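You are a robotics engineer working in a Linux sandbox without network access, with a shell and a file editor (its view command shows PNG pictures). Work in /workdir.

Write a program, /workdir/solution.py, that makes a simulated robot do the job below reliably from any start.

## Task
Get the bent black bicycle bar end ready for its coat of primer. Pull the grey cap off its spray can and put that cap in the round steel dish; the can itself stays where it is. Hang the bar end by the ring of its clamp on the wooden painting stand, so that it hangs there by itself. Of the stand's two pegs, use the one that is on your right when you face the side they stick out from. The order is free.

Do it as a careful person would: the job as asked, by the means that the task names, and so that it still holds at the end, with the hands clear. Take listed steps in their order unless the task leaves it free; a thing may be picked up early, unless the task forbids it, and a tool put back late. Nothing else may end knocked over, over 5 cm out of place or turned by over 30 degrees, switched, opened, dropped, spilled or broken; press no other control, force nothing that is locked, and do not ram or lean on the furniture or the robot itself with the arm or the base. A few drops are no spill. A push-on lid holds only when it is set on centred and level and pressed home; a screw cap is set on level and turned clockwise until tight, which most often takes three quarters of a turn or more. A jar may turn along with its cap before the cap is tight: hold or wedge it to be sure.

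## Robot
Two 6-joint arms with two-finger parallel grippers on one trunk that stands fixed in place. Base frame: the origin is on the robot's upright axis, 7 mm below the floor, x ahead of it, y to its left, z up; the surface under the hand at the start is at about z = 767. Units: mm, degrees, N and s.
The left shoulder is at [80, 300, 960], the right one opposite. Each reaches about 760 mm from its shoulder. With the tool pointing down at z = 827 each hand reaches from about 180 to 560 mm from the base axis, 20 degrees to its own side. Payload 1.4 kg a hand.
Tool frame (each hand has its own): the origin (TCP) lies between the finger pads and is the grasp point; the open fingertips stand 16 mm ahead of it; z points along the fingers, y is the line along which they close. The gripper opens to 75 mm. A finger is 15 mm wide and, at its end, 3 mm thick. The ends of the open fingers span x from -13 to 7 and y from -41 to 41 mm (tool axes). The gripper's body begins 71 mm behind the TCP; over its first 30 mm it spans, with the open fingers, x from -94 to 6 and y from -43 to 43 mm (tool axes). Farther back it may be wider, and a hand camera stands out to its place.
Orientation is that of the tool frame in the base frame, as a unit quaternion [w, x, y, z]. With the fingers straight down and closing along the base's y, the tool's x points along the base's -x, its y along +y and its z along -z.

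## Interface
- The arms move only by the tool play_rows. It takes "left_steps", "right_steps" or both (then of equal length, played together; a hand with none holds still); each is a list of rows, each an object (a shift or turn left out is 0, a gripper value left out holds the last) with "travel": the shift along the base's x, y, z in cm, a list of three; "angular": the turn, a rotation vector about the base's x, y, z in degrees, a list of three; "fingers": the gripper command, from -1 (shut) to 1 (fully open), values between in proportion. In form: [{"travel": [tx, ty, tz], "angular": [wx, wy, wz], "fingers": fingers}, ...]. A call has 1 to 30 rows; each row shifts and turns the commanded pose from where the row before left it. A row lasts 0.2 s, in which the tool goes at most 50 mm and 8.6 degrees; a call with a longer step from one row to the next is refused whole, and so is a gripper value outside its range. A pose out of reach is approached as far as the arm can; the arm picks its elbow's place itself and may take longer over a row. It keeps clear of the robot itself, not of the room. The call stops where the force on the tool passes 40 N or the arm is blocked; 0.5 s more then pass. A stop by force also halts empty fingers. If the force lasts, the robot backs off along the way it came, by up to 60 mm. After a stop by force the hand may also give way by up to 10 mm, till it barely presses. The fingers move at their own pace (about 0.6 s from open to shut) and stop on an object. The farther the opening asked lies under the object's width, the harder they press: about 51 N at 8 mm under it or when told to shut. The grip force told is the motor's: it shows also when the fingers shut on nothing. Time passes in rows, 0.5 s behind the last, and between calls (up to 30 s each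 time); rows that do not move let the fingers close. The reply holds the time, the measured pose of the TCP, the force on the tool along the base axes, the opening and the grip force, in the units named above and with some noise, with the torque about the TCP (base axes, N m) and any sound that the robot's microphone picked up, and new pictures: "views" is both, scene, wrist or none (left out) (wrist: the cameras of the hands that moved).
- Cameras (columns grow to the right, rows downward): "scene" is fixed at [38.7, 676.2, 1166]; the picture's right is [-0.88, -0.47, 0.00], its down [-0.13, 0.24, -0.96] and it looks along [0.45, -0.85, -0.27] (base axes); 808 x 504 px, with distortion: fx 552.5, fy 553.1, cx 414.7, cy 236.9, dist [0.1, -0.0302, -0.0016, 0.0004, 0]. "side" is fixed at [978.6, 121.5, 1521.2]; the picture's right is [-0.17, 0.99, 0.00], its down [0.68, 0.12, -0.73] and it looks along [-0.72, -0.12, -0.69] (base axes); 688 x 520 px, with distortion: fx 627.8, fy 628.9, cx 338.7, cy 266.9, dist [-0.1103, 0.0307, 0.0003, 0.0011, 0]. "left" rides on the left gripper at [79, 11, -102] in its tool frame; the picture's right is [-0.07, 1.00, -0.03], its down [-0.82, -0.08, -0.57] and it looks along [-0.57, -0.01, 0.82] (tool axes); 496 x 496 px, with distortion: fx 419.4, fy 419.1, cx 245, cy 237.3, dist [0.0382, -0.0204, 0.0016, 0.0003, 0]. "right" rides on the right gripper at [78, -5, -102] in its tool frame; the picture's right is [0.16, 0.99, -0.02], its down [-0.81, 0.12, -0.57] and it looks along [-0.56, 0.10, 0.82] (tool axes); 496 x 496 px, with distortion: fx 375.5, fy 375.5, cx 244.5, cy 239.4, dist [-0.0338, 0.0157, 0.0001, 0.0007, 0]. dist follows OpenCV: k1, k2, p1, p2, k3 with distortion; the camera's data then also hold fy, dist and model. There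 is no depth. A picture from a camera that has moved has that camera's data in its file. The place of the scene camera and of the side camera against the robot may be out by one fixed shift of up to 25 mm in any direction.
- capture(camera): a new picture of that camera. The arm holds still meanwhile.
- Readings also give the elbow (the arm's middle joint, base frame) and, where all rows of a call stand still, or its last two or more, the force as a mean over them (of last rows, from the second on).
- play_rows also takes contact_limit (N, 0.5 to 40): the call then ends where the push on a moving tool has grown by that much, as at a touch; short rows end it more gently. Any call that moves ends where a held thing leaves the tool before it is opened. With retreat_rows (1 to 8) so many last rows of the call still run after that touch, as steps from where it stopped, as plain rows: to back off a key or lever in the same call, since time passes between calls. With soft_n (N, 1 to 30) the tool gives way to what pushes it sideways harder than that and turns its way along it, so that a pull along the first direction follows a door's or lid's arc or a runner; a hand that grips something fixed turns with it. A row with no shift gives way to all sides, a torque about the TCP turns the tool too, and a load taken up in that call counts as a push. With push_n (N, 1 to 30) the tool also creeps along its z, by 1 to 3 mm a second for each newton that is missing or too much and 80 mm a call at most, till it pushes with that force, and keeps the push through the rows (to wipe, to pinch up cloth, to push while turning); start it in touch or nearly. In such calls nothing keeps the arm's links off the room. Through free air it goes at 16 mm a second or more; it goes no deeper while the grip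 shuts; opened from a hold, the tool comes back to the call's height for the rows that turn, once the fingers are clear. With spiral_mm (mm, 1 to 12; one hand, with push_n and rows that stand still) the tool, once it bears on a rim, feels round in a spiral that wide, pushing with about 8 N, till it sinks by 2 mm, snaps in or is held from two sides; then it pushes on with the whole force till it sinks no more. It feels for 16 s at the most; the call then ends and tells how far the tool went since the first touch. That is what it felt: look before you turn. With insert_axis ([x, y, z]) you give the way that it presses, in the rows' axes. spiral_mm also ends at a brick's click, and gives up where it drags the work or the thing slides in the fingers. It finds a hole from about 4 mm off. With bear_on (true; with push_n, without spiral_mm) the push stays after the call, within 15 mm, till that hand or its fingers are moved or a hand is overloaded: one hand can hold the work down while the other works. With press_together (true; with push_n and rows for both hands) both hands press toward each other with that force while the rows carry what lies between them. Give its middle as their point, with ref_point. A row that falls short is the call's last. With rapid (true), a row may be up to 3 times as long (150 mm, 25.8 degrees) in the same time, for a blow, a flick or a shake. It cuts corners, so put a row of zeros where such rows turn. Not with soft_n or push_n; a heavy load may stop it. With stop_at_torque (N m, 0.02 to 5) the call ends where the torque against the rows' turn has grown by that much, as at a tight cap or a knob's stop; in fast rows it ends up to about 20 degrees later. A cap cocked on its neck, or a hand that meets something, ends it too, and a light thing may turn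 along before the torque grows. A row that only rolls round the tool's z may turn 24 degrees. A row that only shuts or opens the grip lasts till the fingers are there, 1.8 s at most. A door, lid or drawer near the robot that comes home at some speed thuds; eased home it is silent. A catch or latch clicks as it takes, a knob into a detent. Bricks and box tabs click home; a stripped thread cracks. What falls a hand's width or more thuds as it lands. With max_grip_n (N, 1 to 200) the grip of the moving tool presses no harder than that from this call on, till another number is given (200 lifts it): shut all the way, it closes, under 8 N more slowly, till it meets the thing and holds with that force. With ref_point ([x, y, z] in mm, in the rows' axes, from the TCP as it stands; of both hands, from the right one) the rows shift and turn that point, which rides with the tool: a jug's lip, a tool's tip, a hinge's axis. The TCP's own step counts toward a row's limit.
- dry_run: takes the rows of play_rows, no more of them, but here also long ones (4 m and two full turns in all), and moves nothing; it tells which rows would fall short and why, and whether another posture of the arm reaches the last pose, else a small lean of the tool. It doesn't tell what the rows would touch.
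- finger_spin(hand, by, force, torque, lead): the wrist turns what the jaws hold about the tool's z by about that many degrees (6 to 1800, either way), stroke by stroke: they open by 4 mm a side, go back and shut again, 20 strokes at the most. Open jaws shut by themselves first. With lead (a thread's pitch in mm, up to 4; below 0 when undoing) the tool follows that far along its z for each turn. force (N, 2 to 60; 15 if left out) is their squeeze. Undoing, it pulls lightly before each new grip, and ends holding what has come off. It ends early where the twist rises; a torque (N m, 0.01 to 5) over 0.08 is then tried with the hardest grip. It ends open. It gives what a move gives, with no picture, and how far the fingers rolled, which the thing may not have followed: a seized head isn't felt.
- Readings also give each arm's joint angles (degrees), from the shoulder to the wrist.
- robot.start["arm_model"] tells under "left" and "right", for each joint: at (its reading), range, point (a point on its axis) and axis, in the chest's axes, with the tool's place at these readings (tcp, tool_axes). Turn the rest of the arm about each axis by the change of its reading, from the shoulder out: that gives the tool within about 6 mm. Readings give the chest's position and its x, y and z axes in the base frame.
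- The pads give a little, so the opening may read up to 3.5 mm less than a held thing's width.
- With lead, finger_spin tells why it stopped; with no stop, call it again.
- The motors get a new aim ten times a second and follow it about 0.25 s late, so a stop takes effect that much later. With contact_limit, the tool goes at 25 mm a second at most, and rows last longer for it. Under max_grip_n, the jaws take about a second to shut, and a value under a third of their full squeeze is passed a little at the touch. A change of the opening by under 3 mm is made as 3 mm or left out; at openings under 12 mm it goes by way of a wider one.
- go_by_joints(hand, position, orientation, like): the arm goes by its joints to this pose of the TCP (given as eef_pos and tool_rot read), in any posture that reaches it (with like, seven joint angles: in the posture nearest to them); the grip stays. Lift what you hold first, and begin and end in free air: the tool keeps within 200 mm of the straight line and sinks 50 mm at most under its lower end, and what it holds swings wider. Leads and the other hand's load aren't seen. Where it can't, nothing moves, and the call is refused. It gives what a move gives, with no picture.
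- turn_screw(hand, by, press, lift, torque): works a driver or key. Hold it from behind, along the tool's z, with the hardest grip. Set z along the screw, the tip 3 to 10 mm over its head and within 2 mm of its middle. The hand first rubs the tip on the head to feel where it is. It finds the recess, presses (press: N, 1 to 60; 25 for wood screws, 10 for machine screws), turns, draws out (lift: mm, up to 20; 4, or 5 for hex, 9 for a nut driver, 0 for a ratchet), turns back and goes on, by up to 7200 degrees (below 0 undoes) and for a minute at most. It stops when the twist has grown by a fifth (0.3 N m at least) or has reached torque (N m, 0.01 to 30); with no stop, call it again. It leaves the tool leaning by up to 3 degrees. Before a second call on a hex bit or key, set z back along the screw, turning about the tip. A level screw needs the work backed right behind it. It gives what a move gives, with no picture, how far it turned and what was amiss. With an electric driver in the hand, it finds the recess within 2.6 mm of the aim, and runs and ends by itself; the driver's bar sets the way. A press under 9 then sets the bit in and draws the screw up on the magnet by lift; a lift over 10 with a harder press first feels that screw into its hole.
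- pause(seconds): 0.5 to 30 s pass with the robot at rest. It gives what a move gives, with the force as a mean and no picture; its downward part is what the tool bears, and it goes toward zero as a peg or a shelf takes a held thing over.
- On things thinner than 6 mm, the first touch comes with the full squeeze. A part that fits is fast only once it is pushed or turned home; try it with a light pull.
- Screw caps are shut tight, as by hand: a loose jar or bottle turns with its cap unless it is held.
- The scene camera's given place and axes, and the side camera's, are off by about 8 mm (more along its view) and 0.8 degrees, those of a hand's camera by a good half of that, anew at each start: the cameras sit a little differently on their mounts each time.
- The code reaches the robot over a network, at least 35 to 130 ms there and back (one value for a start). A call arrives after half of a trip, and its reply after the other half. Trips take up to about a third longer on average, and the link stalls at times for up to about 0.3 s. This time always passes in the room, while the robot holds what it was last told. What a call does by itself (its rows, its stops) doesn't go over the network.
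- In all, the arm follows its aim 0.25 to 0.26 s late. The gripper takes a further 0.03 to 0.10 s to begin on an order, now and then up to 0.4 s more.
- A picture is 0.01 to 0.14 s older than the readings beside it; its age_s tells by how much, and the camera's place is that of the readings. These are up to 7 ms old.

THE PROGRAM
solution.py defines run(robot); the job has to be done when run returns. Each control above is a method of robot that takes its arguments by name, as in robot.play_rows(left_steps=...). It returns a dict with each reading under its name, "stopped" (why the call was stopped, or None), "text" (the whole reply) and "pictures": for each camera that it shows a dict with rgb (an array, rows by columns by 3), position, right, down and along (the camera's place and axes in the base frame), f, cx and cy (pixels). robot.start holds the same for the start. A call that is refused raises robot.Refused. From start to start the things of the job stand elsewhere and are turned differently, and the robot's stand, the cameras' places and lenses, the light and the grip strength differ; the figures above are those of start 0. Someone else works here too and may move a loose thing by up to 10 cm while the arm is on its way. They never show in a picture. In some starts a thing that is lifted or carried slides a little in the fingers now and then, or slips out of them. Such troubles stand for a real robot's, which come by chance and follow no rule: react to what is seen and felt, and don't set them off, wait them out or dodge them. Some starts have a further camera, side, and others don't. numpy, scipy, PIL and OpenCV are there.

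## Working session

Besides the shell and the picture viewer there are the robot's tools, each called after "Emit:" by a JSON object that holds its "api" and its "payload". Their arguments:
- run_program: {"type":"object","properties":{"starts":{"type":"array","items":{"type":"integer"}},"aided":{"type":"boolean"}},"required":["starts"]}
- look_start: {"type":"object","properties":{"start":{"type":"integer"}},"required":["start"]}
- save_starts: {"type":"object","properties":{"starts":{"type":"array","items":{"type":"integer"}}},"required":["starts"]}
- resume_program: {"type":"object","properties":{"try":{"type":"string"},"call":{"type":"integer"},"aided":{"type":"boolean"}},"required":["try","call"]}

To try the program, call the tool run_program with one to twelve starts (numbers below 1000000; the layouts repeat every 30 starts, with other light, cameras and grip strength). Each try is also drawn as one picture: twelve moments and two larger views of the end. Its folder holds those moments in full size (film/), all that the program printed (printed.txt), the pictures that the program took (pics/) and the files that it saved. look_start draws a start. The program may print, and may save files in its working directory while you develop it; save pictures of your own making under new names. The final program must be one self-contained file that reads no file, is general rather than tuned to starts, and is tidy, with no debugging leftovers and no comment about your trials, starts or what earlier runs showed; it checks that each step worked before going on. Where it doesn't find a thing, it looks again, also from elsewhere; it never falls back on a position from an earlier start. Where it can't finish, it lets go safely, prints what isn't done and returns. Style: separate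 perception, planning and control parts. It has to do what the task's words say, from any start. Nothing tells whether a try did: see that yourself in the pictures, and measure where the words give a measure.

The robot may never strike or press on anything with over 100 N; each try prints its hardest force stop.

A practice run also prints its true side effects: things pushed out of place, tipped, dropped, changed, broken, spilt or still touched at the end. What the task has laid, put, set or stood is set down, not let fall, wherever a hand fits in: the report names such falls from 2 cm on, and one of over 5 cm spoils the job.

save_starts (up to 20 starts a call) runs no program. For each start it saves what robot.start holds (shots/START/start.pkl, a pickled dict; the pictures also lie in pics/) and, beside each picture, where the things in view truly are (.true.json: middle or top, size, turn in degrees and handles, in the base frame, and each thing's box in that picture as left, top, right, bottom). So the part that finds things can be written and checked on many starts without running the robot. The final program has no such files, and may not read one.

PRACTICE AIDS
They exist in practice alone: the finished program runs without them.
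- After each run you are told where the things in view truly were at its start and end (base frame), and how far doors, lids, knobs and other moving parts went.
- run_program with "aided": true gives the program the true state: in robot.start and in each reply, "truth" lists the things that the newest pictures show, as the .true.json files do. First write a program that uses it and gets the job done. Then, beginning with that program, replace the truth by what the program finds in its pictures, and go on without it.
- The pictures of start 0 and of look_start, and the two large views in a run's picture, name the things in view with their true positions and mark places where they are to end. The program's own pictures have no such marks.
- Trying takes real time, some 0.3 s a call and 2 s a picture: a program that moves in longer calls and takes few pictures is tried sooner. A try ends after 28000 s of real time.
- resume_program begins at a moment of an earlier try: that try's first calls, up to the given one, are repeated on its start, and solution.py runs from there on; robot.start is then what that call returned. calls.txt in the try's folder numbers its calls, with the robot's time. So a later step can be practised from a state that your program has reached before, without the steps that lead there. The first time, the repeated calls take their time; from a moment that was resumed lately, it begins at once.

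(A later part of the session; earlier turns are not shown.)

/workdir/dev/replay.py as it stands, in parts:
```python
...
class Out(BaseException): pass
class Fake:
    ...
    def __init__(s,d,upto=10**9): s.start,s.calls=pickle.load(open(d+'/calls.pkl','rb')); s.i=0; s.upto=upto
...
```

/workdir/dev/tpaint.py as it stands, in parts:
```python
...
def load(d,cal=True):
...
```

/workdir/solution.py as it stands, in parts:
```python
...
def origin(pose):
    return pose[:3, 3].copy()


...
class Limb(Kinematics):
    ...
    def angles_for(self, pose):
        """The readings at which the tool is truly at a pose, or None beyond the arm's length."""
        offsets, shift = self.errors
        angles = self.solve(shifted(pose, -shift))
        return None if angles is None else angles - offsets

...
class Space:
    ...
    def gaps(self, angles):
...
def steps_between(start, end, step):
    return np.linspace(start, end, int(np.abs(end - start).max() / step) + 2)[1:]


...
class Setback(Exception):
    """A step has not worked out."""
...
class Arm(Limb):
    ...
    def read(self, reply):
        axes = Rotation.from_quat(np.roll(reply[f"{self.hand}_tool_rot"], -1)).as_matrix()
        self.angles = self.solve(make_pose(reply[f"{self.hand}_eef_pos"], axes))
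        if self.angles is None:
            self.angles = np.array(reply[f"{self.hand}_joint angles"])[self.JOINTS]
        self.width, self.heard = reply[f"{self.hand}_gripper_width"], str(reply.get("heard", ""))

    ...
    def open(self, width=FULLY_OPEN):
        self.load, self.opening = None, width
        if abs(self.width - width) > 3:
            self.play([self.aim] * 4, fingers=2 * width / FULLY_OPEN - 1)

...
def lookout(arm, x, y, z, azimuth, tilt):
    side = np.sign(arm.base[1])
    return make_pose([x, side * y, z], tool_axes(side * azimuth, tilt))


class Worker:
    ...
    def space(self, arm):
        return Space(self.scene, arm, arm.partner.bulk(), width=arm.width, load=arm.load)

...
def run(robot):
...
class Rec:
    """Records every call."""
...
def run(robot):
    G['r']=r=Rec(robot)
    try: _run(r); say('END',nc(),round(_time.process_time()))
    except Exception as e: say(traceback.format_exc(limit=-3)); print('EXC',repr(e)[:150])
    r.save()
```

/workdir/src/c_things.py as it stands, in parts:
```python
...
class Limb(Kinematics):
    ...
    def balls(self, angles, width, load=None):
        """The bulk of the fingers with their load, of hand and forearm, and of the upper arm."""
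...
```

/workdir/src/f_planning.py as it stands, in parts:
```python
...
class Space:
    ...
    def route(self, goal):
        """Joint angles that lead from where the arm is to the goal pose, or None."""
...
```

```bash
cd /workdir && cat src/f_planning.py
```

```text
from e_scene import *

# ======================================================================================
# Planning: free space, routes, and the choice of grips and viewpoints.
# ======================================================================================

BAR_OPENING = 52.0   # the fingers' opening round the bar end's tube on the table
BAR_PARTING = 36.0   # and just before they shut on it, or when they let go of it
RING_BEFORE = -42.0  # the ring's middle along the peg, from its tip, before it is threaded on


class Space:
    """The room in which one arm may move. Fingers and load may touch the table and the target,
    but the fingers not the stand's board."""

    def __init__(self, scene, limb, other=None, target=None, width=FULLY_OPEN, load=None):
        self.scene, self.limb, self.target = scene, limb, target
        self.width, self.load = width, load
        self.things = list(scene.things.values()) + [Thing(TRUNK, np.eye(4))]
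        self.other = other  # the other arm's balls

    def gaps(self, angles):
        tips, hand, upper_arm = self.limb.balls(angles, self.width, self.load)
        whole = np.vstack([tips, hand])
        above = hand if self.target else whole
        gaps = [thing.gap(hand if thing is self.target else whole) for thing in self.things]
        gaps += [(above[:, 2] - above[:, 3]).min() - self.scene.table, self.scene.leeway(tips[0]),
                 gap_between(whole[:len(tips) + len(HAND_BALLS)], upper_arm)]
        if self.target and self.target.shape is STAND:
            gaps.append(2 * Thing(BOARD, self.target.pose).gap(tips[:2 * len(FINGER_BALLS)]) - 5)
        if self.other is not None:
            gaps.append(gap_between(np.vstack([whole, upper_arm]), self.other))
        return np.array(gaps)

    def risk(self, *poses):
        """Near 0 where the poses leave ample room and reach, near 1 where tight, else infinite."""
        worst = 0.0
        for pose in poses:
            angles = self.limb.angles_for(pose)
            reserve = self.limb.reserve(angles)
            if reserve < 2.0:
                return np.inf
            gaps = self.gaps(angles)
            if gaps.min() < 2.0:
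                return np.inf
            worst = max(worst, np.exp(-gaps / 12).sum() + np.exp(-reserve / 6))
        return worst

    def route(self, goal):
        """Joint angles that lead from where the arm is to the goal pose, or None."""
        ends = [self.limb.angles, self.limb.angles_for(goal)]
        if self.limb.reserve(ends[1]) < 0:
            return None
        end_gaps = [self.gaps(end) for end in ends]
        if end_gaps[1].min() < 0:
            return None
        usual = np.full(len(end_gaps[0]), 35.0)
        usual[len(self.things)] = 70.0  # over the small things that lie on the table

        def is_free(angles):
            allowed = np.min([usual] + [gaps - 3 + 1.2 * max(length(angles - end) - 4, 0)
                                        for end, gaps in zip(ends, end_gaps)], axis=0)
            return self.limb.reserve(angles) > -1 and (self.gaps(angles) > allowed).all()

        return find_route(*ends, is_free)


def steps_between(start, end, step):
    return np.linspace(start, end, int(np.abs(end - start).max() / step) + 2)[1:]


def find_route(start, goal, is_free, rounds=1500):
    """Grows a random tree from either end till they meet, then cuts the corners."""
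    def joins(first, second):
        return all(map(is_free, steps_between(first, second, 2.5)))

    random = np.random.default_rng(0)
    trees = [[[start]], [[goal]]]
    way = [start, goal] if joins(start, goal) else None
    for turn in range(rounds):
        if way:
            break
        own, other = trees[turn % 2], trees[1 - turn % 2]
        aim = start + random.uniform() * (goal - start) + random.normal(0, [20, 30, 30, 30, 20, 20])
        branch = min(own, key=lambda nodes: length(nodes[-1] - aim))
        node = branch[-1] + unit(aim - branch[-1]) * random.uniform(5, 25)
        if joins(branch[-1], node):
            own.append(branch + [node])
            nearest = min(other, key=lambda nodes: length(nodes[-1] - node))
            if joins(node, nearest[-1]):
                way = (own[-1] + nearest[::-1])[::-1 if turn % 2 else 1]
    if not way:
        return None
    for _ in range(2):
        nodes = [way[0]] + [node for pair in zip(way, way[1:]) for node in steps_between(*pair, 8.0)]
        way, at = [nodes[-1]], len(nodes) - 1
        while at:
            at = next(k for k in range(at) if k == at - 1 or joins(nodes[at], nodes[k]))
            way.append(nodes[at])
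    return way[1:]


def cheapest(options):
    """The plan of the (cost, plan) pair that costs least, or None if none is feasible."""
    cost, plan = min(options, key=lambda option: option[0], default=(np.inf, None))
    return plan if cost < np.inf else None


def outward(limb, point):
    return heading(point - limb.base)


@dataclass
class Grip:
    """A tool pose in a thing's frame, and the shift in that frame from which it is approached."""
    pose: np.ndarray
    approach: np.ndarray

    def on(self, thing, away=0.0):
        return thing.pose @ shifted(self.pose, self.approach * away)


def can_holds(scene, limb, can):
    """Nearly level grips round the can's body, with their costs."""
    space = Space(scene, limb, target=can)
    for turn, (tilt, height), rise in itertools.product(
            range(-60, 61, 15), ((78, 107), (84, 119), (90, 131)), (0, 50)):
        azimuth = outward(limb, can.middle) + turn - heading(can.pose[:, 0])
        grip = Grip(make_pose(Z * height, tool_axes(azimuth, tilt)), Z * rise - 62 * bearing(azimuth))
        yield space.risk(grip.on(can, 1), grip.on(can)) + abs(turn) / 400 + rise / 500, grip


def cap_grips(scene, limb, thing, seat, dish, relay_cost):
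    """Grips from above, with their costs, on a cap whose middle is at seat in a thing's frame.
    Instead of reaching the dish, the arm may leave that to the other one at relay_cost."""
    space, axes = Space(scene, limb, target=thing), thing.pose[:3, :3]
    for turn, tilt in itertools.product(range(-60, 61, 15), (15, 25, 35, 45)):
        _, closing, pointing = (axes.T @ tool_axes(outward(limb, thing.middle) + turn, tilt)).T
        across = unit(np.cross(pointing, Z))
        across *= np.copysign(1, across @ closing)
        grip = Grip(make_pose(seat + 6 * axes[2], square_axes(np.cross(across, pointing), across, pointing)),
                    62 * unit(axes[2] - across * (across @ axes[2])))
        cost = space.risk(grip.on(thing, 1), grip.on(thing)) + abs(turn) / 400 + tilt / 300 + abs(across @ axes[2])
        if cost < np.inf:
            load = Thing(CAP, inverse(grip.pose) @ make_pose(seat))
            placing = min(cost for cost, _ in dish_places(scene, limb, dish, load, grip.on(thing)))
            yield cost + min(placing, relay_cost), grip


def dish_places(scene, limb, dish, load, tool):
    """Tool poses, with their costs, that put the cap in the dish much as it lies with the tool at this pose.
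    To stretch its reach, the arm may set the cap down a little tilted and short of the middle."""
    space = Space(scene, limb, target=dish, load=load)
    resting = scene.levelled("cap", Thing(CAP, tool @ load.pose))
    middle = apply(dish.pose, Z * (DISH_FLOOR + resting[2, 3] - scene.table))
    axes = (resting @ inverse(load.pose))[:3, :3]
    for turn, stretch in [(turn, 0) for turn in range(-90, 91, 15)] + [(0, 7), (0, 14)]:
        turned = rotation(Z * (outward(limb, middle) + turn + 90 - heading(axes[:, 1]))) @ axes @ rotation(-Y * stretch)
        pose = make_pose(middle + stretch * (Z / 2 - bearing(outward(limb, middle))) - turned @ origin(load.pose), turned)
        yield space.risk(shifted(pose, Z * 110), pose) + abs(turn) / 500 + stretch / 20, pose


def plan_uncapping(scene, limbs, can, dish):
    """Which arm holds the can and how, and which takes the cap and how."""
    def with_bulk(limb, options, stages):
        return [(cost, grip, np.vstack([part for away in stages for part in limb.balls(
            limb.angles_for(grip.on(can, away)), FULLY_OPEN if len(stages) > 1 else 65.0)]))
                for cost, grip in options if cost < np.inf]

    plans = []
    for holder, taker in itertools.permutations(limbs):
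        takes = cap_grips(scene, taker, can, Z * CAP_SEAT, dish, 1.0)
        for (hold_cost, hold, hold_bulk), (take_cost, take, take_bulk) in itertools.product(
                with_bulk(holder, can_holds(scene, holder, can), [0]), with_bulk(taker, takes, [0, 0.4])):
            gap = gap_between(hold_bulk, take_bulk)
            if gap > 2:
                plans.append((hold_cost + take_cost + 2 * np.exp(-gap / 10), (holder, hold, taker, take)))
    return cheapest(plans)


def plan_loose_cap(scene, limbs, cap, dish):
    """Which arm takes up the cap where it lies, and how."""
    return cheapest((cost, (limb, grip)) for limb in limbs
                    for cost, grip in cap_grips(scene, limb, cap, np.zeros(3), dish, 3.0))


def plan_relay(scene, limb, other, dish):
    """A place for the held cap from which the other arm can take it to the dish."""
    places = sorted(putting_places(scene, limb, "cap"),
                    key=lambda option: option[0] + length(option[1].middle - other.base - X * 300) / 300)
    return cheapest((cost + taking, place) for cost, place in places[:15]
                    for taking, _ in cap_grips(scene, other, place, np.zeros(3), dish, np.inf))


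@dataclass
class Hanging:
    """How the bar end goes on the right peg, with its bend pointing away from the board."""
    threading: float     # its swing out of the plumb while the ring is threaded on
    parting: float       # its swing when it is let go
    twist: float         # its turn about the tube, within the ring's play
    depth: float         # how far from the peg's tip the ring's middle is left
    leaving: np.ndarray  # the shift in the tool frame by which the open hand leaves

    def tool(self, stand, load, depth, swing=None):
        return ring_on_peg(stand, depth, self.threading if swing is None else swing, self.twist) @ inverse(load.pose)

    def tools(self, stand, load):
        """The tool's poses from before the peg to clear of the bar end."""
        parting = self.tool(stand, load, self.depth, self.parting)
        return [*(self.tool(stand, load, depth) for depth in (RING_BEFORE, 0, self.depth)),
                self.tool(stand, load, self.depth, (self.threading + self.parting) / 2),
                parting, parting @ make_pose(self.leaving)]


def plan_hanging(scene, limb, stand, load, limit=np.inf):
    """The cost and the plan for hanging the bar end as it lies in the hand, if under the limit."""
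    loaded, emptied = (Space(scene, limb, target=stand, width=BAR_PARTING, load=held) for held in (load, None))

    @cache
    def risk(depth, swing, twist, shift=None):
        tool = ring_on_peg(stand, depth, swing, twist) @ inverse(load.pose)
        return emptied.risk(tool @ make_pose(shift)) if shift else loaded.risk(tool)

    best = np.inf, None
    for twist, depth, parting in itertools.product((0, -8, 8), (45, 54, 34), range(0, 61, 10)):
        drawback = abs(twist) / 60 + max(45 - depth, 0) / 90 + (parting / 70) ** 2
        turning = 0.0
        for swing in range(parting, 101, 10):
            allowed = min(limit, best[0]) - drawback - (swing - parting) / 400
            turning = max(turning, risk(depth, swing, twist)) if allowed > 0 else np.inf
            if turning >= allowed:
                break
            entry = max(risk(at, swing, twist) for at in (RING_BEFORE, -15, 15, depth))
            leaving, shift = min((risk(depth, parting, twist, shift), shift)
                                 for shift in ((0, 0, -45), (30, 0, -38), (-25, 0, -42)))
            total = max(entry, turning, leaving) + entry / 2
            if total < allowed:
                best = (total + drawback + (swing - parting) / 400,
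                        Hanging(swing, parting, twist, depth, np.array(shift)))
    return best


def bar_grips(bar, leans, tilts):
    """Grips from above across the tube of the lying bar end, with what speaks against each."""
    face = rotation(X * (0 if bar.pose[2, 2] > 0 else 180))
    table = apply(bar.pose, BAR_LINE)[:, 2].min() - TUBE_RADIUS - 0.5
    fingers = np.vstack(both_fingers(FINGER_OUTLINE, 2 * TUBE_RADIUS))
    sites = [(BAR_CORNER + 50 * bearing(-BAR_BEND), -bearing(-BAR_BEND)), (X * 74, -X), (X * 48, -X)]
    for sense, lean, (site, ringward), tilt in itertools.product((1, -1), leans, sites, tilts):
        axes = rotation(ringward * lean) @ face @ tool_axes(heading(face @ ringward * sense), tilt)
        lowest = apply(bar.pose @ make_pose(site, axes), fingers)[:, 2].min() - table
        raised = site + rotation(ringward * lean) @ face @ Z * max(4.0, -lowest)
        yield abs(tilt - 10) / 300 + abs(lean) / 100 + (sense < 0) * 0.3, Grip(make_pose(raised, axes), face @ Z * 70)


def plan_passing(scene, giver, taker, load, stand):
    """The giver's pose, and the taker's grip on the upper face, for passing the bar end from hand to hand."""
    def crowding(spot):
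        room = min(thing.gap(np.r_[spot, 90][None]) for thing in scene.things.values() if thing.shape is not BAR)
        return np.exp(-room / 40) + length(spot - [400, 0, scene.table]) / 400

    grips = [(drawback + min(plan_hanging(scene, taker, stand, Thing(BAR, inverse(grip.pose)), 0.8)[0], 0.8),
              replace(grip, pose=shifted(grip.pose, -4 * unit(grip.approach))))
             for drawback, grip in bar_grips(Thing(BAR, np.eye(4)), (0, -16, 16), (14, 28, 0, -12))]
    spots = sorted(grid(90, 60, dimensions=3) + [400, 0, scene.table + 250], key=crowding)[:3]
    inward, least, plan = -np.sign(giver.base[1]), np.inf, None
    for spot, turn, tilt, roll in itertools.product(spots, (45, 30, 60), (90, 75, 60), (0, -30, 30, -60, 60)):
        pose = make_pose(spot, tool_axes(outward(giver, spot) + inward * turn, tilt, roll))
        offering = crowding(spot) + Space(scene, giver, load=load).risk(pose, pose @ make_pose(-Z * 60))
        if offering < least:
            bulk = np.vstack(giver.balls(giver.angles_for(pose), BAR_OPENING)) + [0, 0, 0, 12]
            space, bar = Space(scene, taker, bulk, width=BAR_OPENING), Thing(BAR, pose @ load.pose)
            for drawback, grip in grips:
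                cost = offering + drawback
                if cost < least and (cost := cost + space.risk(grip.on(bar), grip.on(bar, 1))) < least:
                    least, plan = cost, (pose, grip)
    return plan


def resting_places(scene, thing):
    """A lying thing as it could lie elsewhere on the table, each with a cost for the clutter there."""
    others = [other for other in scene.things.values() if other is not thing]
    for spot, turn in itertools.product(scene.spots, range(-120, 121, 30)):
        pose = nudged(thing.pose, thing.shape.middle, np.r_[(spot - thing.middle) * [1, 1, 0], Z * turn])
        balls = moved_balls(pose, thing.shape.balls)
        if all(other.gap(balls) > 25 for other in others):
            clutter = (cdist(scene.clutter[:, :2], balls[:, :2]) < balls[:, 3] + 12).any(axis=1).sum()
            if clutter < 25:
                yield clutter / 60, Thing(thing.shape, pose)


def putting_places(scene, limb, name):
    """The places on the table, with their costs, at which the arm can lay down what it holds."""
    downward = make_pose(origin(limb.pose), tool_axes(outward(limb, origin(limb.pose)), 20))
    held = Thing(limb.load.shape, downward @ limb.load.pose)
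    space = Space(scene, limb, target=held)
    for clutter, place in resting_places(scene, Thing(held.shape, scene.levelled(name, held))):
        tool = place.pose @ inverse(limb.load.pose)
        yield clutter + space.risk(tool, shifted(tool, Z * 60)) + length(place.middle - held.middle) / 2000, place


def plan_bar(scene, limbs, bar, stand, detour_cost):
    """The arm and the grip for the bar end and, if it is better first laid down elsewhere
    to be taken anew, that place. If it lies upside down, the grip is one for passing it to the other hand."""
    def picking_risk(limb, grip, place):
        space = Space(scene, limb, target=bar, width=BAR_OPENING)
        return space.risk(grip.on(place), grip.on(place, 1))

    def hanging_cost(limb, grip, limit):
        return plan_hanging(scene, limb, stand, Thing(BAR, inverse(grip.pose)), limit)[0]

    def rated(leans, tilts):
        return [(drawback, picking_risk(limb, grip, bar), limb, grip)
                for (drawback, grip), limb in itertools.product(bar_grips(bar, leans, tilts), limbs)]

    def feasible(options):
        return sorted((option for option in options if option[1] < np.inf), key=lambda option: sum(option[:2]))

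    options = rated((0, -16, 16), (14, 28, 0, 40, -12, -25))
    starts = feasible(options) or feasible(rated((0, -14, 14, -28, 28), (0, 15, 30, 45, 60)))
    if bar.pose[2, 2] < 0:
        return next(((limb, grip, None) for _, _, limb, grip in starts[:8] if plan_passing(
            scene, limb, limbs[limb is limbs[0]], Thing(BAR, inverse(grip.pose)), stand)), None)
    least, plan = 10.0, None
    for drawback, risk, limb, grip in starts:
        cost = drawback + risk + hanging_cost(limb, grip, least - drawback - risk)
        if cost < least:
            least, plan = cost, (limb, grip, None)
    finishes = [(detour_cost + drawback + hanging_cost(limb, grip, least - detour_cost - drawback), limb, grip)
                for drawback, _, limb, grip in options]
    finishes = sorted((finish for finish in finishes if finish[0] < least), key=lambda finish: finish[0])
    for clutter, place in resting_places(scene, bar) if finishes else ():
        finish = clutter + min((cost + picking_risk(limb, grip, place) for cost, limb, grip in finishes[:30]
                                if clutter + cost < least), default=np.inf)
        for drawback, risk, limb, grip in starts[:12] if finish < least else ():
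            cost = finish + (drawback + risk + picking_risk(limb, grip, place)) / 2
            if cost < least:
                least, plan = cost, (limb, grip, place)
    return plan


@dataclass
class Viewpoint:
    cost: float
    pose: np.ndarray
    sight: np.ndarray  # from the camera to what it looks at


def viewpoints(scene, limb, other, points, distance, screens):
    """Tool poses from which the hand's camera sees the points below its fingers, the best first."""
    space, target, found = Space(scene, limb, other), np.mean(points, axis=0), []
    for turn, tilt, remove in itertools.product(range(-75, 76, 15), range(-15, 91, 12), (0.85, 1, 1.2, 1.5)):
        axes = tool_axes(outward(limb, target) + turn, tilt)
        sight = axes @ rotation(-Y * 22) @ Z * distance * remove
        pose = make_pose(target - sight - axes @ origin(limb.mount), axes)
        risk = space.risk(pose)
        if risk < 0.5 and space.gaps(limb.angles_for(pose))[len(space.things)] > 80:
            found.append(Viewpoint(3 * risk + abs(remove - 1) + abs(turn) / 250
                                   + 3 * np.mean(screens(target - sight, points)), pose, sight))
    return sorted(found, key=lambda viewpoint: viewpoint.cost)


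def plan_inspection(scene, limb, other, thing, earlier_eyes):
    """A tool pose from which to look at a thing, if possible from another side than earlier."""
    def screens(eye, points):
        return np.any([screen.hides(eye, points) for screen in scene.things.values()
                       if length(screen.middle - thing.middle) > 30] + [balls_hide(other, eye, points)], axis=0)

    def staleness(sight):
        return sum(sight @ unit(thing.middle - eye) > 0.95 for eye in earlier_eyes)

    points = apply(thing.pose, [origin(solid.pose) for solid in thing.shape.solids])
    return cheapest((found.cost + abs(unit(found.sight)[2] + 0.75) + staleness(unit(found.sight)), found.pose)
                    for found in viewpoints(scene, limb, other, points, 480 if thing.shape is STAND else 380, screens))


def plan_watching(scene, limb, holder, stand, hanging):
    """Two tool poses from which the free hand sees, from different sides, the ring and the peg."""
    poses = hanging.tools(stand, holder.load)
    hand = np.vstack(holder.balls(holder.angles_for(poses[0]), holder.width)) + [0, 0, 0, 4]
    peg = stand.pose @ RIGHT_PEG

    def screens(eye, points):
        return np.any([thing.hides(eye, points, -7) for thing in scene.things.values()]
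                      + [balls_hide(hand, eye, points)], axis=0)

    def doubt(*pair):
        sights = [viewpoint.sight @ peg[:3, :3] for viewpoint in pair]
        knowledge = sum((np.eye(3) - 0.98 * np.outer(unit(sight), unit(sight))) * (240 / length(sight)) ** 2
                        for sight in sights)
        return np.sqrt(np.diag(np.linalg.inv(knowledge)) @ [1, 0.2, 1])

    points = apply(peg, np.outer([RING_BEFORE - 10, RING_BEFORE + 10, -15, 0, 20], Y))
    found = viewpoints(scene, limb, holder.bulk(*poses), points, 240, screens)
    return cheapest((first.cost + 1.2 * second.cost + 0.7 * doubt(first, second), (first.pose, second.pose))
                    for second, first in itertools.combinations(found[:70], 2))
```

```bash
cd /workdir/dev && cat > at.py <<'EOF'
"""at(run,n): replay up to call n; gives the module m (m.G['w'] worker)"""
import sys,os,types,numpy as np
from replay import Fake,Out
def at(d,n,stop_at_setback=None):
    d=os.path.abspath(d); os.makedirs('/tmp/rp',exist_ok=True); os.chdir('/tmp/rp')
    m=types.ModuleType('sol'); sys.modules['sol']=m; exec(compile(open('/workdir/solution.py').read(),'sol','exec'),m.__dict__)
    m.Rec.save=lambda s:None; m.pic=lambda *a:''
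    F=Fake(d,n)
    if stop_at_setback:
        def si(s,*a):
            if F.i>=n: raise Out('setback %s'%a)
            Exception.__init__(s,*a)
        m.Setback.__init__=si
    try: m.run(F)
    except Out as e: print(e,F.i)
    np.set_printoptions(suppress=True,precision=1,linewidth=200)
    return m,m.G['w'],F
EOF
cat > /tmp/t1.py <<'EOF'
import sys; sys.path.insert(0,'/workdir/dev')
from at import *
m,w,F=at('/workdir/runs/023_start209',141,True)
l,r=w.arms; sp=w.space(l)
print(list(w.things), l.angles, r.angles, l.width, m.origin(l.pose), m.origin(r.pose))
print(sp.gaps(l.angles)); g=l.angles_for(m.lookout(l,*m.PARKING)); print(g,sp.gaps(g))
for n in m.steps_between(l.angles,g,2.5)[:20]: print(n,sp.gaps(n))
EOF
python3 /tmp/t1.py
python3 - <<'EOF'
import pickle
st,calls=pickle.load(open('/workdir/runs/023_start204/calls.pkl','rb'))
for i in range(128,135):
    n,k,r,_=calls[i]
    if n=='play_rows': print(i+1,list(k),len(list(k.values())[0]),r['left_eef_pos'],r['left_joint angles'],r['right_eef_pos'],r['right_joint angles'],[(a,b) for a,b in r.items() if 'reach' in a or 'short' in a], r['stopped'])
print(calls[131][2]['text'][-700:]); print(calls[132][2]['text'][-700:])
EOF
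```

```text
setback there is no free way for the left arm 141
['blue can', 'red can', 'grey can', 'stand', 'dish', 'cap', 'bar end'] [ 39.9  52.   71.1 -30.2 138.1  -0.5] [-19.1 -11.9  95.9  78.3  87.8  -3.1] 36.1 [636.7 -19.7 986.8] [ 282.2 -370.  1058.2]
[393.4 472.1  31.4  30.6 117.7 144.8  24.1 225.6 107.5 218.8 243.5 269.4]
[-17.6  -9.7  94.   81.   89.4  -1. ] [266.2 287.4 347.8 450.5 498.2 531.1 477.7 150.7 279.8 225.2  55.2 483.6]
[ 38.6  50.7  71.6 -27.8 137.   -0.5] [381.9 465.9  24.   23.  130.1 157.3  15.3 225.8 113.5 226.  244.1 280.3]
[ 37.3  49.3  72.1 -25.3 135.9  -0.5] [370.3 459.9  17.7  15.6 142.5 169.9   8.5 226.  119.4 233.6 244.6 291.1]
[ 36.   47.9  72.6 -22.8 134.8  -0.6] [358.8 449.7  13.1  16.3 154.9 182.5  10.  226.2 125.4 241.8 244.9 302.2]
[ 34.7  46.5  73.1 -20.3 133.7  -0.6] [347.3 438.   10.5  11.4 167.2 195.   17.8 226.4 131.3 250.6 245.2 313.4]
[ 33.5  45.2  73.6 -17.9 132.7  -0.6] [335.8 426.2  10.5   5.5 179.5 207.4  28.4 226.7 137.3 245.6 245.4 324.8]
[ 32.2  43.8  74.1 -15.4 131.6  -0.6] [324.4 414.6  13.8   7.2 191.8 219.8  39.6 227.  143.2 238.9 245.4 336.4]
[ 30.9  42.4  74.6 -12.9 130.5  -0.6] [313.1 402.9  19.6  18.2 203.9 232.1  50.9 227.3 149.2 232.8 245.4 348. ]
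[ 29.6  41.1  75.1 -10.5 129.4  -0.6] [301.9 391.3  27.4  30.  216.1 244.4  62.5 227.6 155.2 227.2 245.3 359.6]
[ 28.4  39.7  75.6  -8.  128.3  -0.6] [290.8 379.7  36.4  41.7 228.1 256.5  74.1 228.  161.1 222.2 245.  371.3]
[ 27.1  38.3  76.2  -5.5 127.2  -0.6] [279.9 368.3  46.5  54.  240.  268.5  85.1 228.4 167.1 217.8 244.7 383. ]
[ 25.8  36.9  76.7  -3.  126.2  -0.6] [269.3 357.   57.2  66.7 251.8 280.5  93.6 228.8 173.  214.1 244.2 394.6]
[ 24.5  35.6  77.2  -0.6 125.1  -0.7] [258.9 345.9  68.3  79.3 263.5 292.3 103.3 229.2 179.  210.9 243.7 406.1]
[ 23.2  34.2  77.7   1.9 124.   -0.7] [248.8 335.   79.9  89.2 275.1 304.  113.8 229.6 184.9 208.4 243.1 417.6]
[ 22.   32.8  78.2   4.4 122.9  -0.7] [239.1 324.4  91.7  99.2 286.6 315.5 125.1 230.1 190.8 206.6 242.3 429. ]
[ 20.7  31.5  78.7   6.8 121.8  -0.7] [229.8 314.  103.6 110.1 297.9 326.9 136.2 230.6 196.8 205.4 241.5 440.2]
[ 19.4  30.1  79.2   9.3 120.8  -0.7] [218.6 304.  115.7 121.5 309.1 338.2 147.4 231.1 202.7 204.8 240.5 451.4]
[ 18.1  28.7  79.7  11.8 119.7  -0.7] [205.7 293.9 127.9 133.5 320.2 349.4 159.  231.6 208.6 205.  239.5 462. ]
[ 16.9  27.3  80.2  14.3 118.6  -0.7] [192.8 280.9 140.1 145.6 331.1 360.3 170.8 232.2 214.5 205.8 238.4 471.4]
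[ 15.6  26.   80.7  16.7 117.5  -0.7] [180.3 268.3 152.4 157.1 341.9 371.2 182.9 232.7 220.4 207.3 237.1 480.7]
[ 14.3  24.6  81.2  19.2 116.4  -0.7] [168.2 256.  164.6 168.8 352.5 381.8 195.1 233.3 226.3 209.5 235.8 489.6]
130 ['left_steps'] 10 [687.6, 99.8, 931.1] [31.1, 67.6, 0.0, 53.4, -26.4, 156.8, 0.6] [514.6, -44.5, 1092.8] [23.9, 19.3, 0.0, 72.2, 34.0, 68.9, -14.8] [] None
131 ['left_steps'] 4 [686.8, 98.5, 930.5] [31.2, 67.5, 0.0, 53.5, -26.3, 156.9, 0.7] [514.6, -44.5, 1092.8] [23.9, 19.3, 0.0, 72.2, 34.0, 68.9, -14.8] [] None
132 ['left_steps'] 16 [661.7, 80.8, 928.5] [34.0, 64.0, 0.0, 60.7, -28.9, 159.4, 1.3] [514.6, -44.5, 1092.8] [23.9, 19.3, 0.0, 72.2, 34.0, 68.9, -14.8] [('left hand out of reach, approached as far as the arm can', 'row 10 (row 10: the arm would meet the other arm; short by 3.0 mm and 0.0 degrees)')] None
133 ['right_steps'] 26 [661.7, 80.8, 928.6] [34.0, 64.0, 0.0, 60.7, -29.0, 159.4, 1.3] [514.6, -44.5, 1092.8] [23.9, 19.3, 0.0, 72.2, 34.0, 68.9, -14.8] [('right hand out of reach, approached as far as the arm can', 'row 3 (row 3: the arm would meet the other arm; short by 4.0 mm and 1.0 degrees)')] None
134 ['right_steps'] 26 [661.7, 80.8, 928.6] [34.0, 64.0, 0.0, 60.7, -29.0, 159.4, 1.3] [514.6, -44.5, 1092.8] [23.9, 19.3, 0.0, 72.2, 34.0, 68.9, -14.8] [('right hand out of reach, approached as far as the arm can', 'row 3 (row 3: the arm would meet the other arm; short by 4.0 mm and 1.0 degrees)')] None
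135 ['right_steps'] 26 [661.7, 80.8, 928.6] [34.0, 64.0, 0.0, 60.7, -29.0, 159.4, 1.3] [514.6, -44.5, 1092.8] [23.9, 19.3, 0.0, 72.2, 34.0, 68.9, -14.8] [('right hand out of reach, approached as far as the arm can', 'row 3 (row 3: the arm would meet the other arm; short by 4.0 mm and 1.0 degrees)')] None
0.1
left_joint angles: [34.0, 64.0, 0.0, 60.7, -28.9, 159.4, 1.3]
left_elbow: [273.2, 155.9, 1076.0]
left hand out of reach, approached as far as the arm can: row 10 (row 10: the arm would meet the other arm; short by 3.0 mm and 0.0 degrees)
right_eef_pos: [514.6, -44.5, 1092.8]
right_tool_rot: [0.436, -0.368, 0.797, 0.197]
right_force: [2.1, 1.5, 0.5]
right_moment: [-0.01, -0.06, 0.0]
right_gripper_width: 75.0
right_gripper_force: 0.0
right_joint angles: [23.9, 19.3, 0.0, 72.2, 34.0, 68.9, -14.8]
right_elbow: [158.0, -256.1, 1208.9]
left joints allow a turn about the tool's z of: [120.0, 0.0]
chest position: [-0.1, -0.1, 960.0]
chest axes: [[1.0, 0.0, 0.0], [0.0, 1.0, 0.0], [0.0, 0.0, 1.0]]
0.0
left_joint angles: [34.0, 64.0, 0.0, 60.7, -29.0, 159.4, 1.3]
left_elbow: [273.2, 155.9, 1076.0]
right_eef_pos: [514.6, -44.5, 1092.8]
right_tool_rot: [0.436, -0.368, 0.797, 0.197]
right_force: [2.4, 1.8, 0.4]
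right_moment: [0.01, -0.05, 0.06]
right_gripper_width: 75.0
right_gripper_force: 0.1
right_joint angles: [23.9, 19.3, 0.0, 72.2, 34.0, 68.9, -14.8]
right_elbow: [158.0, -256.1, 1208.9]
right hand out of reach, approached as far as the arm can: row 3 (row 3: the arm would meet the other arm; short by 4.0 mm and 1.0 degrees)
right joints allow a turn about the tool's z of: [130.0, 0.0]
chest position: [-0.1, -0.1, 960.0]
chest axes: [[1.0, 0.0, 0.0], [0.0, 1.0, 0.0], [0.0, 0.0, 1.0]]
```

```bash
cat > /tmp/t2.py <<'EOF'
import sys; sys.path.insert(0,'/workdir/dev')
from at import *
m,w,F=at('/workdir/runs/023_start204',132,True)
l,r=w.arms
def near(ql,qr):
    A=l.balls(ql,l.width); B=r.balls(qr,r.width); out=[]
    for i,a in enumerate(A):
        for j,b in enumerate(B):
            d=m.cdist(a[:,:3],b[:,:3])-a[:,3:]-b[:,3]; k=np.unravel_index(d.argmin(),d.shape); out.append((round(d.min()),'THU'[i],int(k[0]),len(a),'THU'[j],int(k[1]),a[k[0]],b[k[1]]))
    return sorted(out,key=lambda x:x[0])[:1]
print(l.angles,r.angles,near(l.angles,r.angles))
way=w.space(r).route(m.lookout(r,*m.PARKING)); print(way)
for n in m.steps_between(r.angles,way[0],1.5)[:8]: print(n,near(l.angles,n))
print(list(w.things),w.space(l).gaps(l.angles))
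import pickle
for i in range(105,132):
    rr=F.calls[i][2]
    if 'left_eef_pos' in rr: print(i+1,near(np.array(rr['left_joint angles'])[l.JOINTS],np.array(rr['right_joint angles'])[l.JOINTS])[0][:6])
print(l.errors,r.errors)
EOF
python3 /tmp/t2.py; ls /workdir/runs/023_start204/film
```

```text
setback the left arm did not finish a move: left hand out of reach, approached as far as the arm can 132
[ 34.   64.1  60.6 -29.2 159.5   1.2] [ 24.   19.4  72.1  34.   69.1 -14.7] [(20, 'H', 20, 28, 'T', 22, array([ 538.8,  -19. , 1033.8,   42. ]), array([ 550.4,  -63.2, 1078.5,    1.5]))]
[array([-17.5, -10.9,  95.1,  80. ,  90.1,  -2. ])]
[ 22.6  18.4  72.8  35.5  69.8 -14.3] [(22, 'H', 20, 28, 'T', 0, array([ 538.8,  -19. , 1033.8,   42. ]), array([ 490.6,  -27.7, 1077.3,    1.5]))]
[ 21.3  17.4  73.6  37.   70.4 -13.9] [(25, 'H', 20, 28, 'T', 0, array([ 538.8,  -19. , 1033.8,   42. ]), array([ 490.1,  -42. , 1076. ,    1.5]))]
[ 20.   16.4  74.3  38.5  71.1 -13.5] [(31, 'H', 20, 28, 'T', 9, array([ 538.8,  -19. , 1033.8,   42. ]), array([ 492.7,  -53. , 1081.1,    1.5]))]
[ 18.6  15.5  75.   40.   71.8 -13.1] [(38, 'H', 20, 28, 'T', 9, array([ 538.8,  -19. , 1033.8,   42. ]), array([ 491.4,  -67.1, 1079.7,    1.5]))]
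[ 17.3  14.5  75.8  41.4  72.5 -12.7] [(47, 'H', 20, 28, 'T', 9, array([ 538.8,  -19. , 1033.8,   42. ]), array([ 489.6,  -81. , 1078.3,    1.5]))]
[ 15.9  13.5  76.5  42.9  73.2 -12.3] [(58, 'H', 20, 28, 'T', 9, array([ 538.8,  -19. , 1033.8,   42. ]), array([ 487.2,  -94.8, 1076.9,    1.5]))]
[ 14.6  12.5  77.3  44.4  73.8 -11.9] [(69, 'H', 20, 28, 'T', 9, array([ 538.8,  -19. , 1033.8,   42. ]), array([ 484.4, -108.4, 1075.5,    1.5]))]
[ 13.3  11.6  78.   45.9  74.5 -11.5] [(81, 'H', 20, 28, 'T', 9, array([ 538.8,  -19. , 1033.8,   42. ]), array([ 481. , -121.8, 1074.1,    1.5]))]
['blue can', 'red can', 'grey can', 'stand', 'dish', 'cap', 'bar end'] [231.4 295.4  26.6  48.6 156.9 190.9  18.8 223.9  62.6 215.8 245.2  20.4]
107 (105, 'H', 20, 28, 'T', 9)
110 (101, 'H', 20, 28, 'T', 9)
111 (91, 'H', 20, 28, 'T', 9)
112 (90, 'H', 20, 28, 'T', 9)
114 (11, 'H', 20, 28, 'T', 0)
117 (10, 'H', 20, 28, 'T', 0)
118 (12, 'H', 20, 28, 'T', 0)
119 (15, 'H', 20, 28, 'T', 0)
121 (77, 'H', 20, 28, 'T', 9)
124 (66, 'H', 14, 28, 'T', 9)
125 (53, 'H', 14, 28, 'T', 9)
127 (31, 'H', 20, 28, 'T', 22)
130 (34, 'H', 20, 28, 'T', 22)
131 (33, 'H', 20, 28, 'T', 22)
132 (20, 'H', 20, 28, 'T', 22)
(array([-0.1, -0.2, -0. ,  0.9, -0.5,  0.6]), array([ 3.7,  1.1, -2.4])) (array([ 0. ,  0. , -0. ,  0.8, -0.8, -0.4]), array([ 3.2, -1.6, -0.4]))
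00_0s.png
01_20s.png
02_45s.png
03_76s.png
04_132s.png
05_157s.png
06_200s.png
07_240s.png
08_286s.png
09_343s.png
10_412s.png
11_485s.png
```

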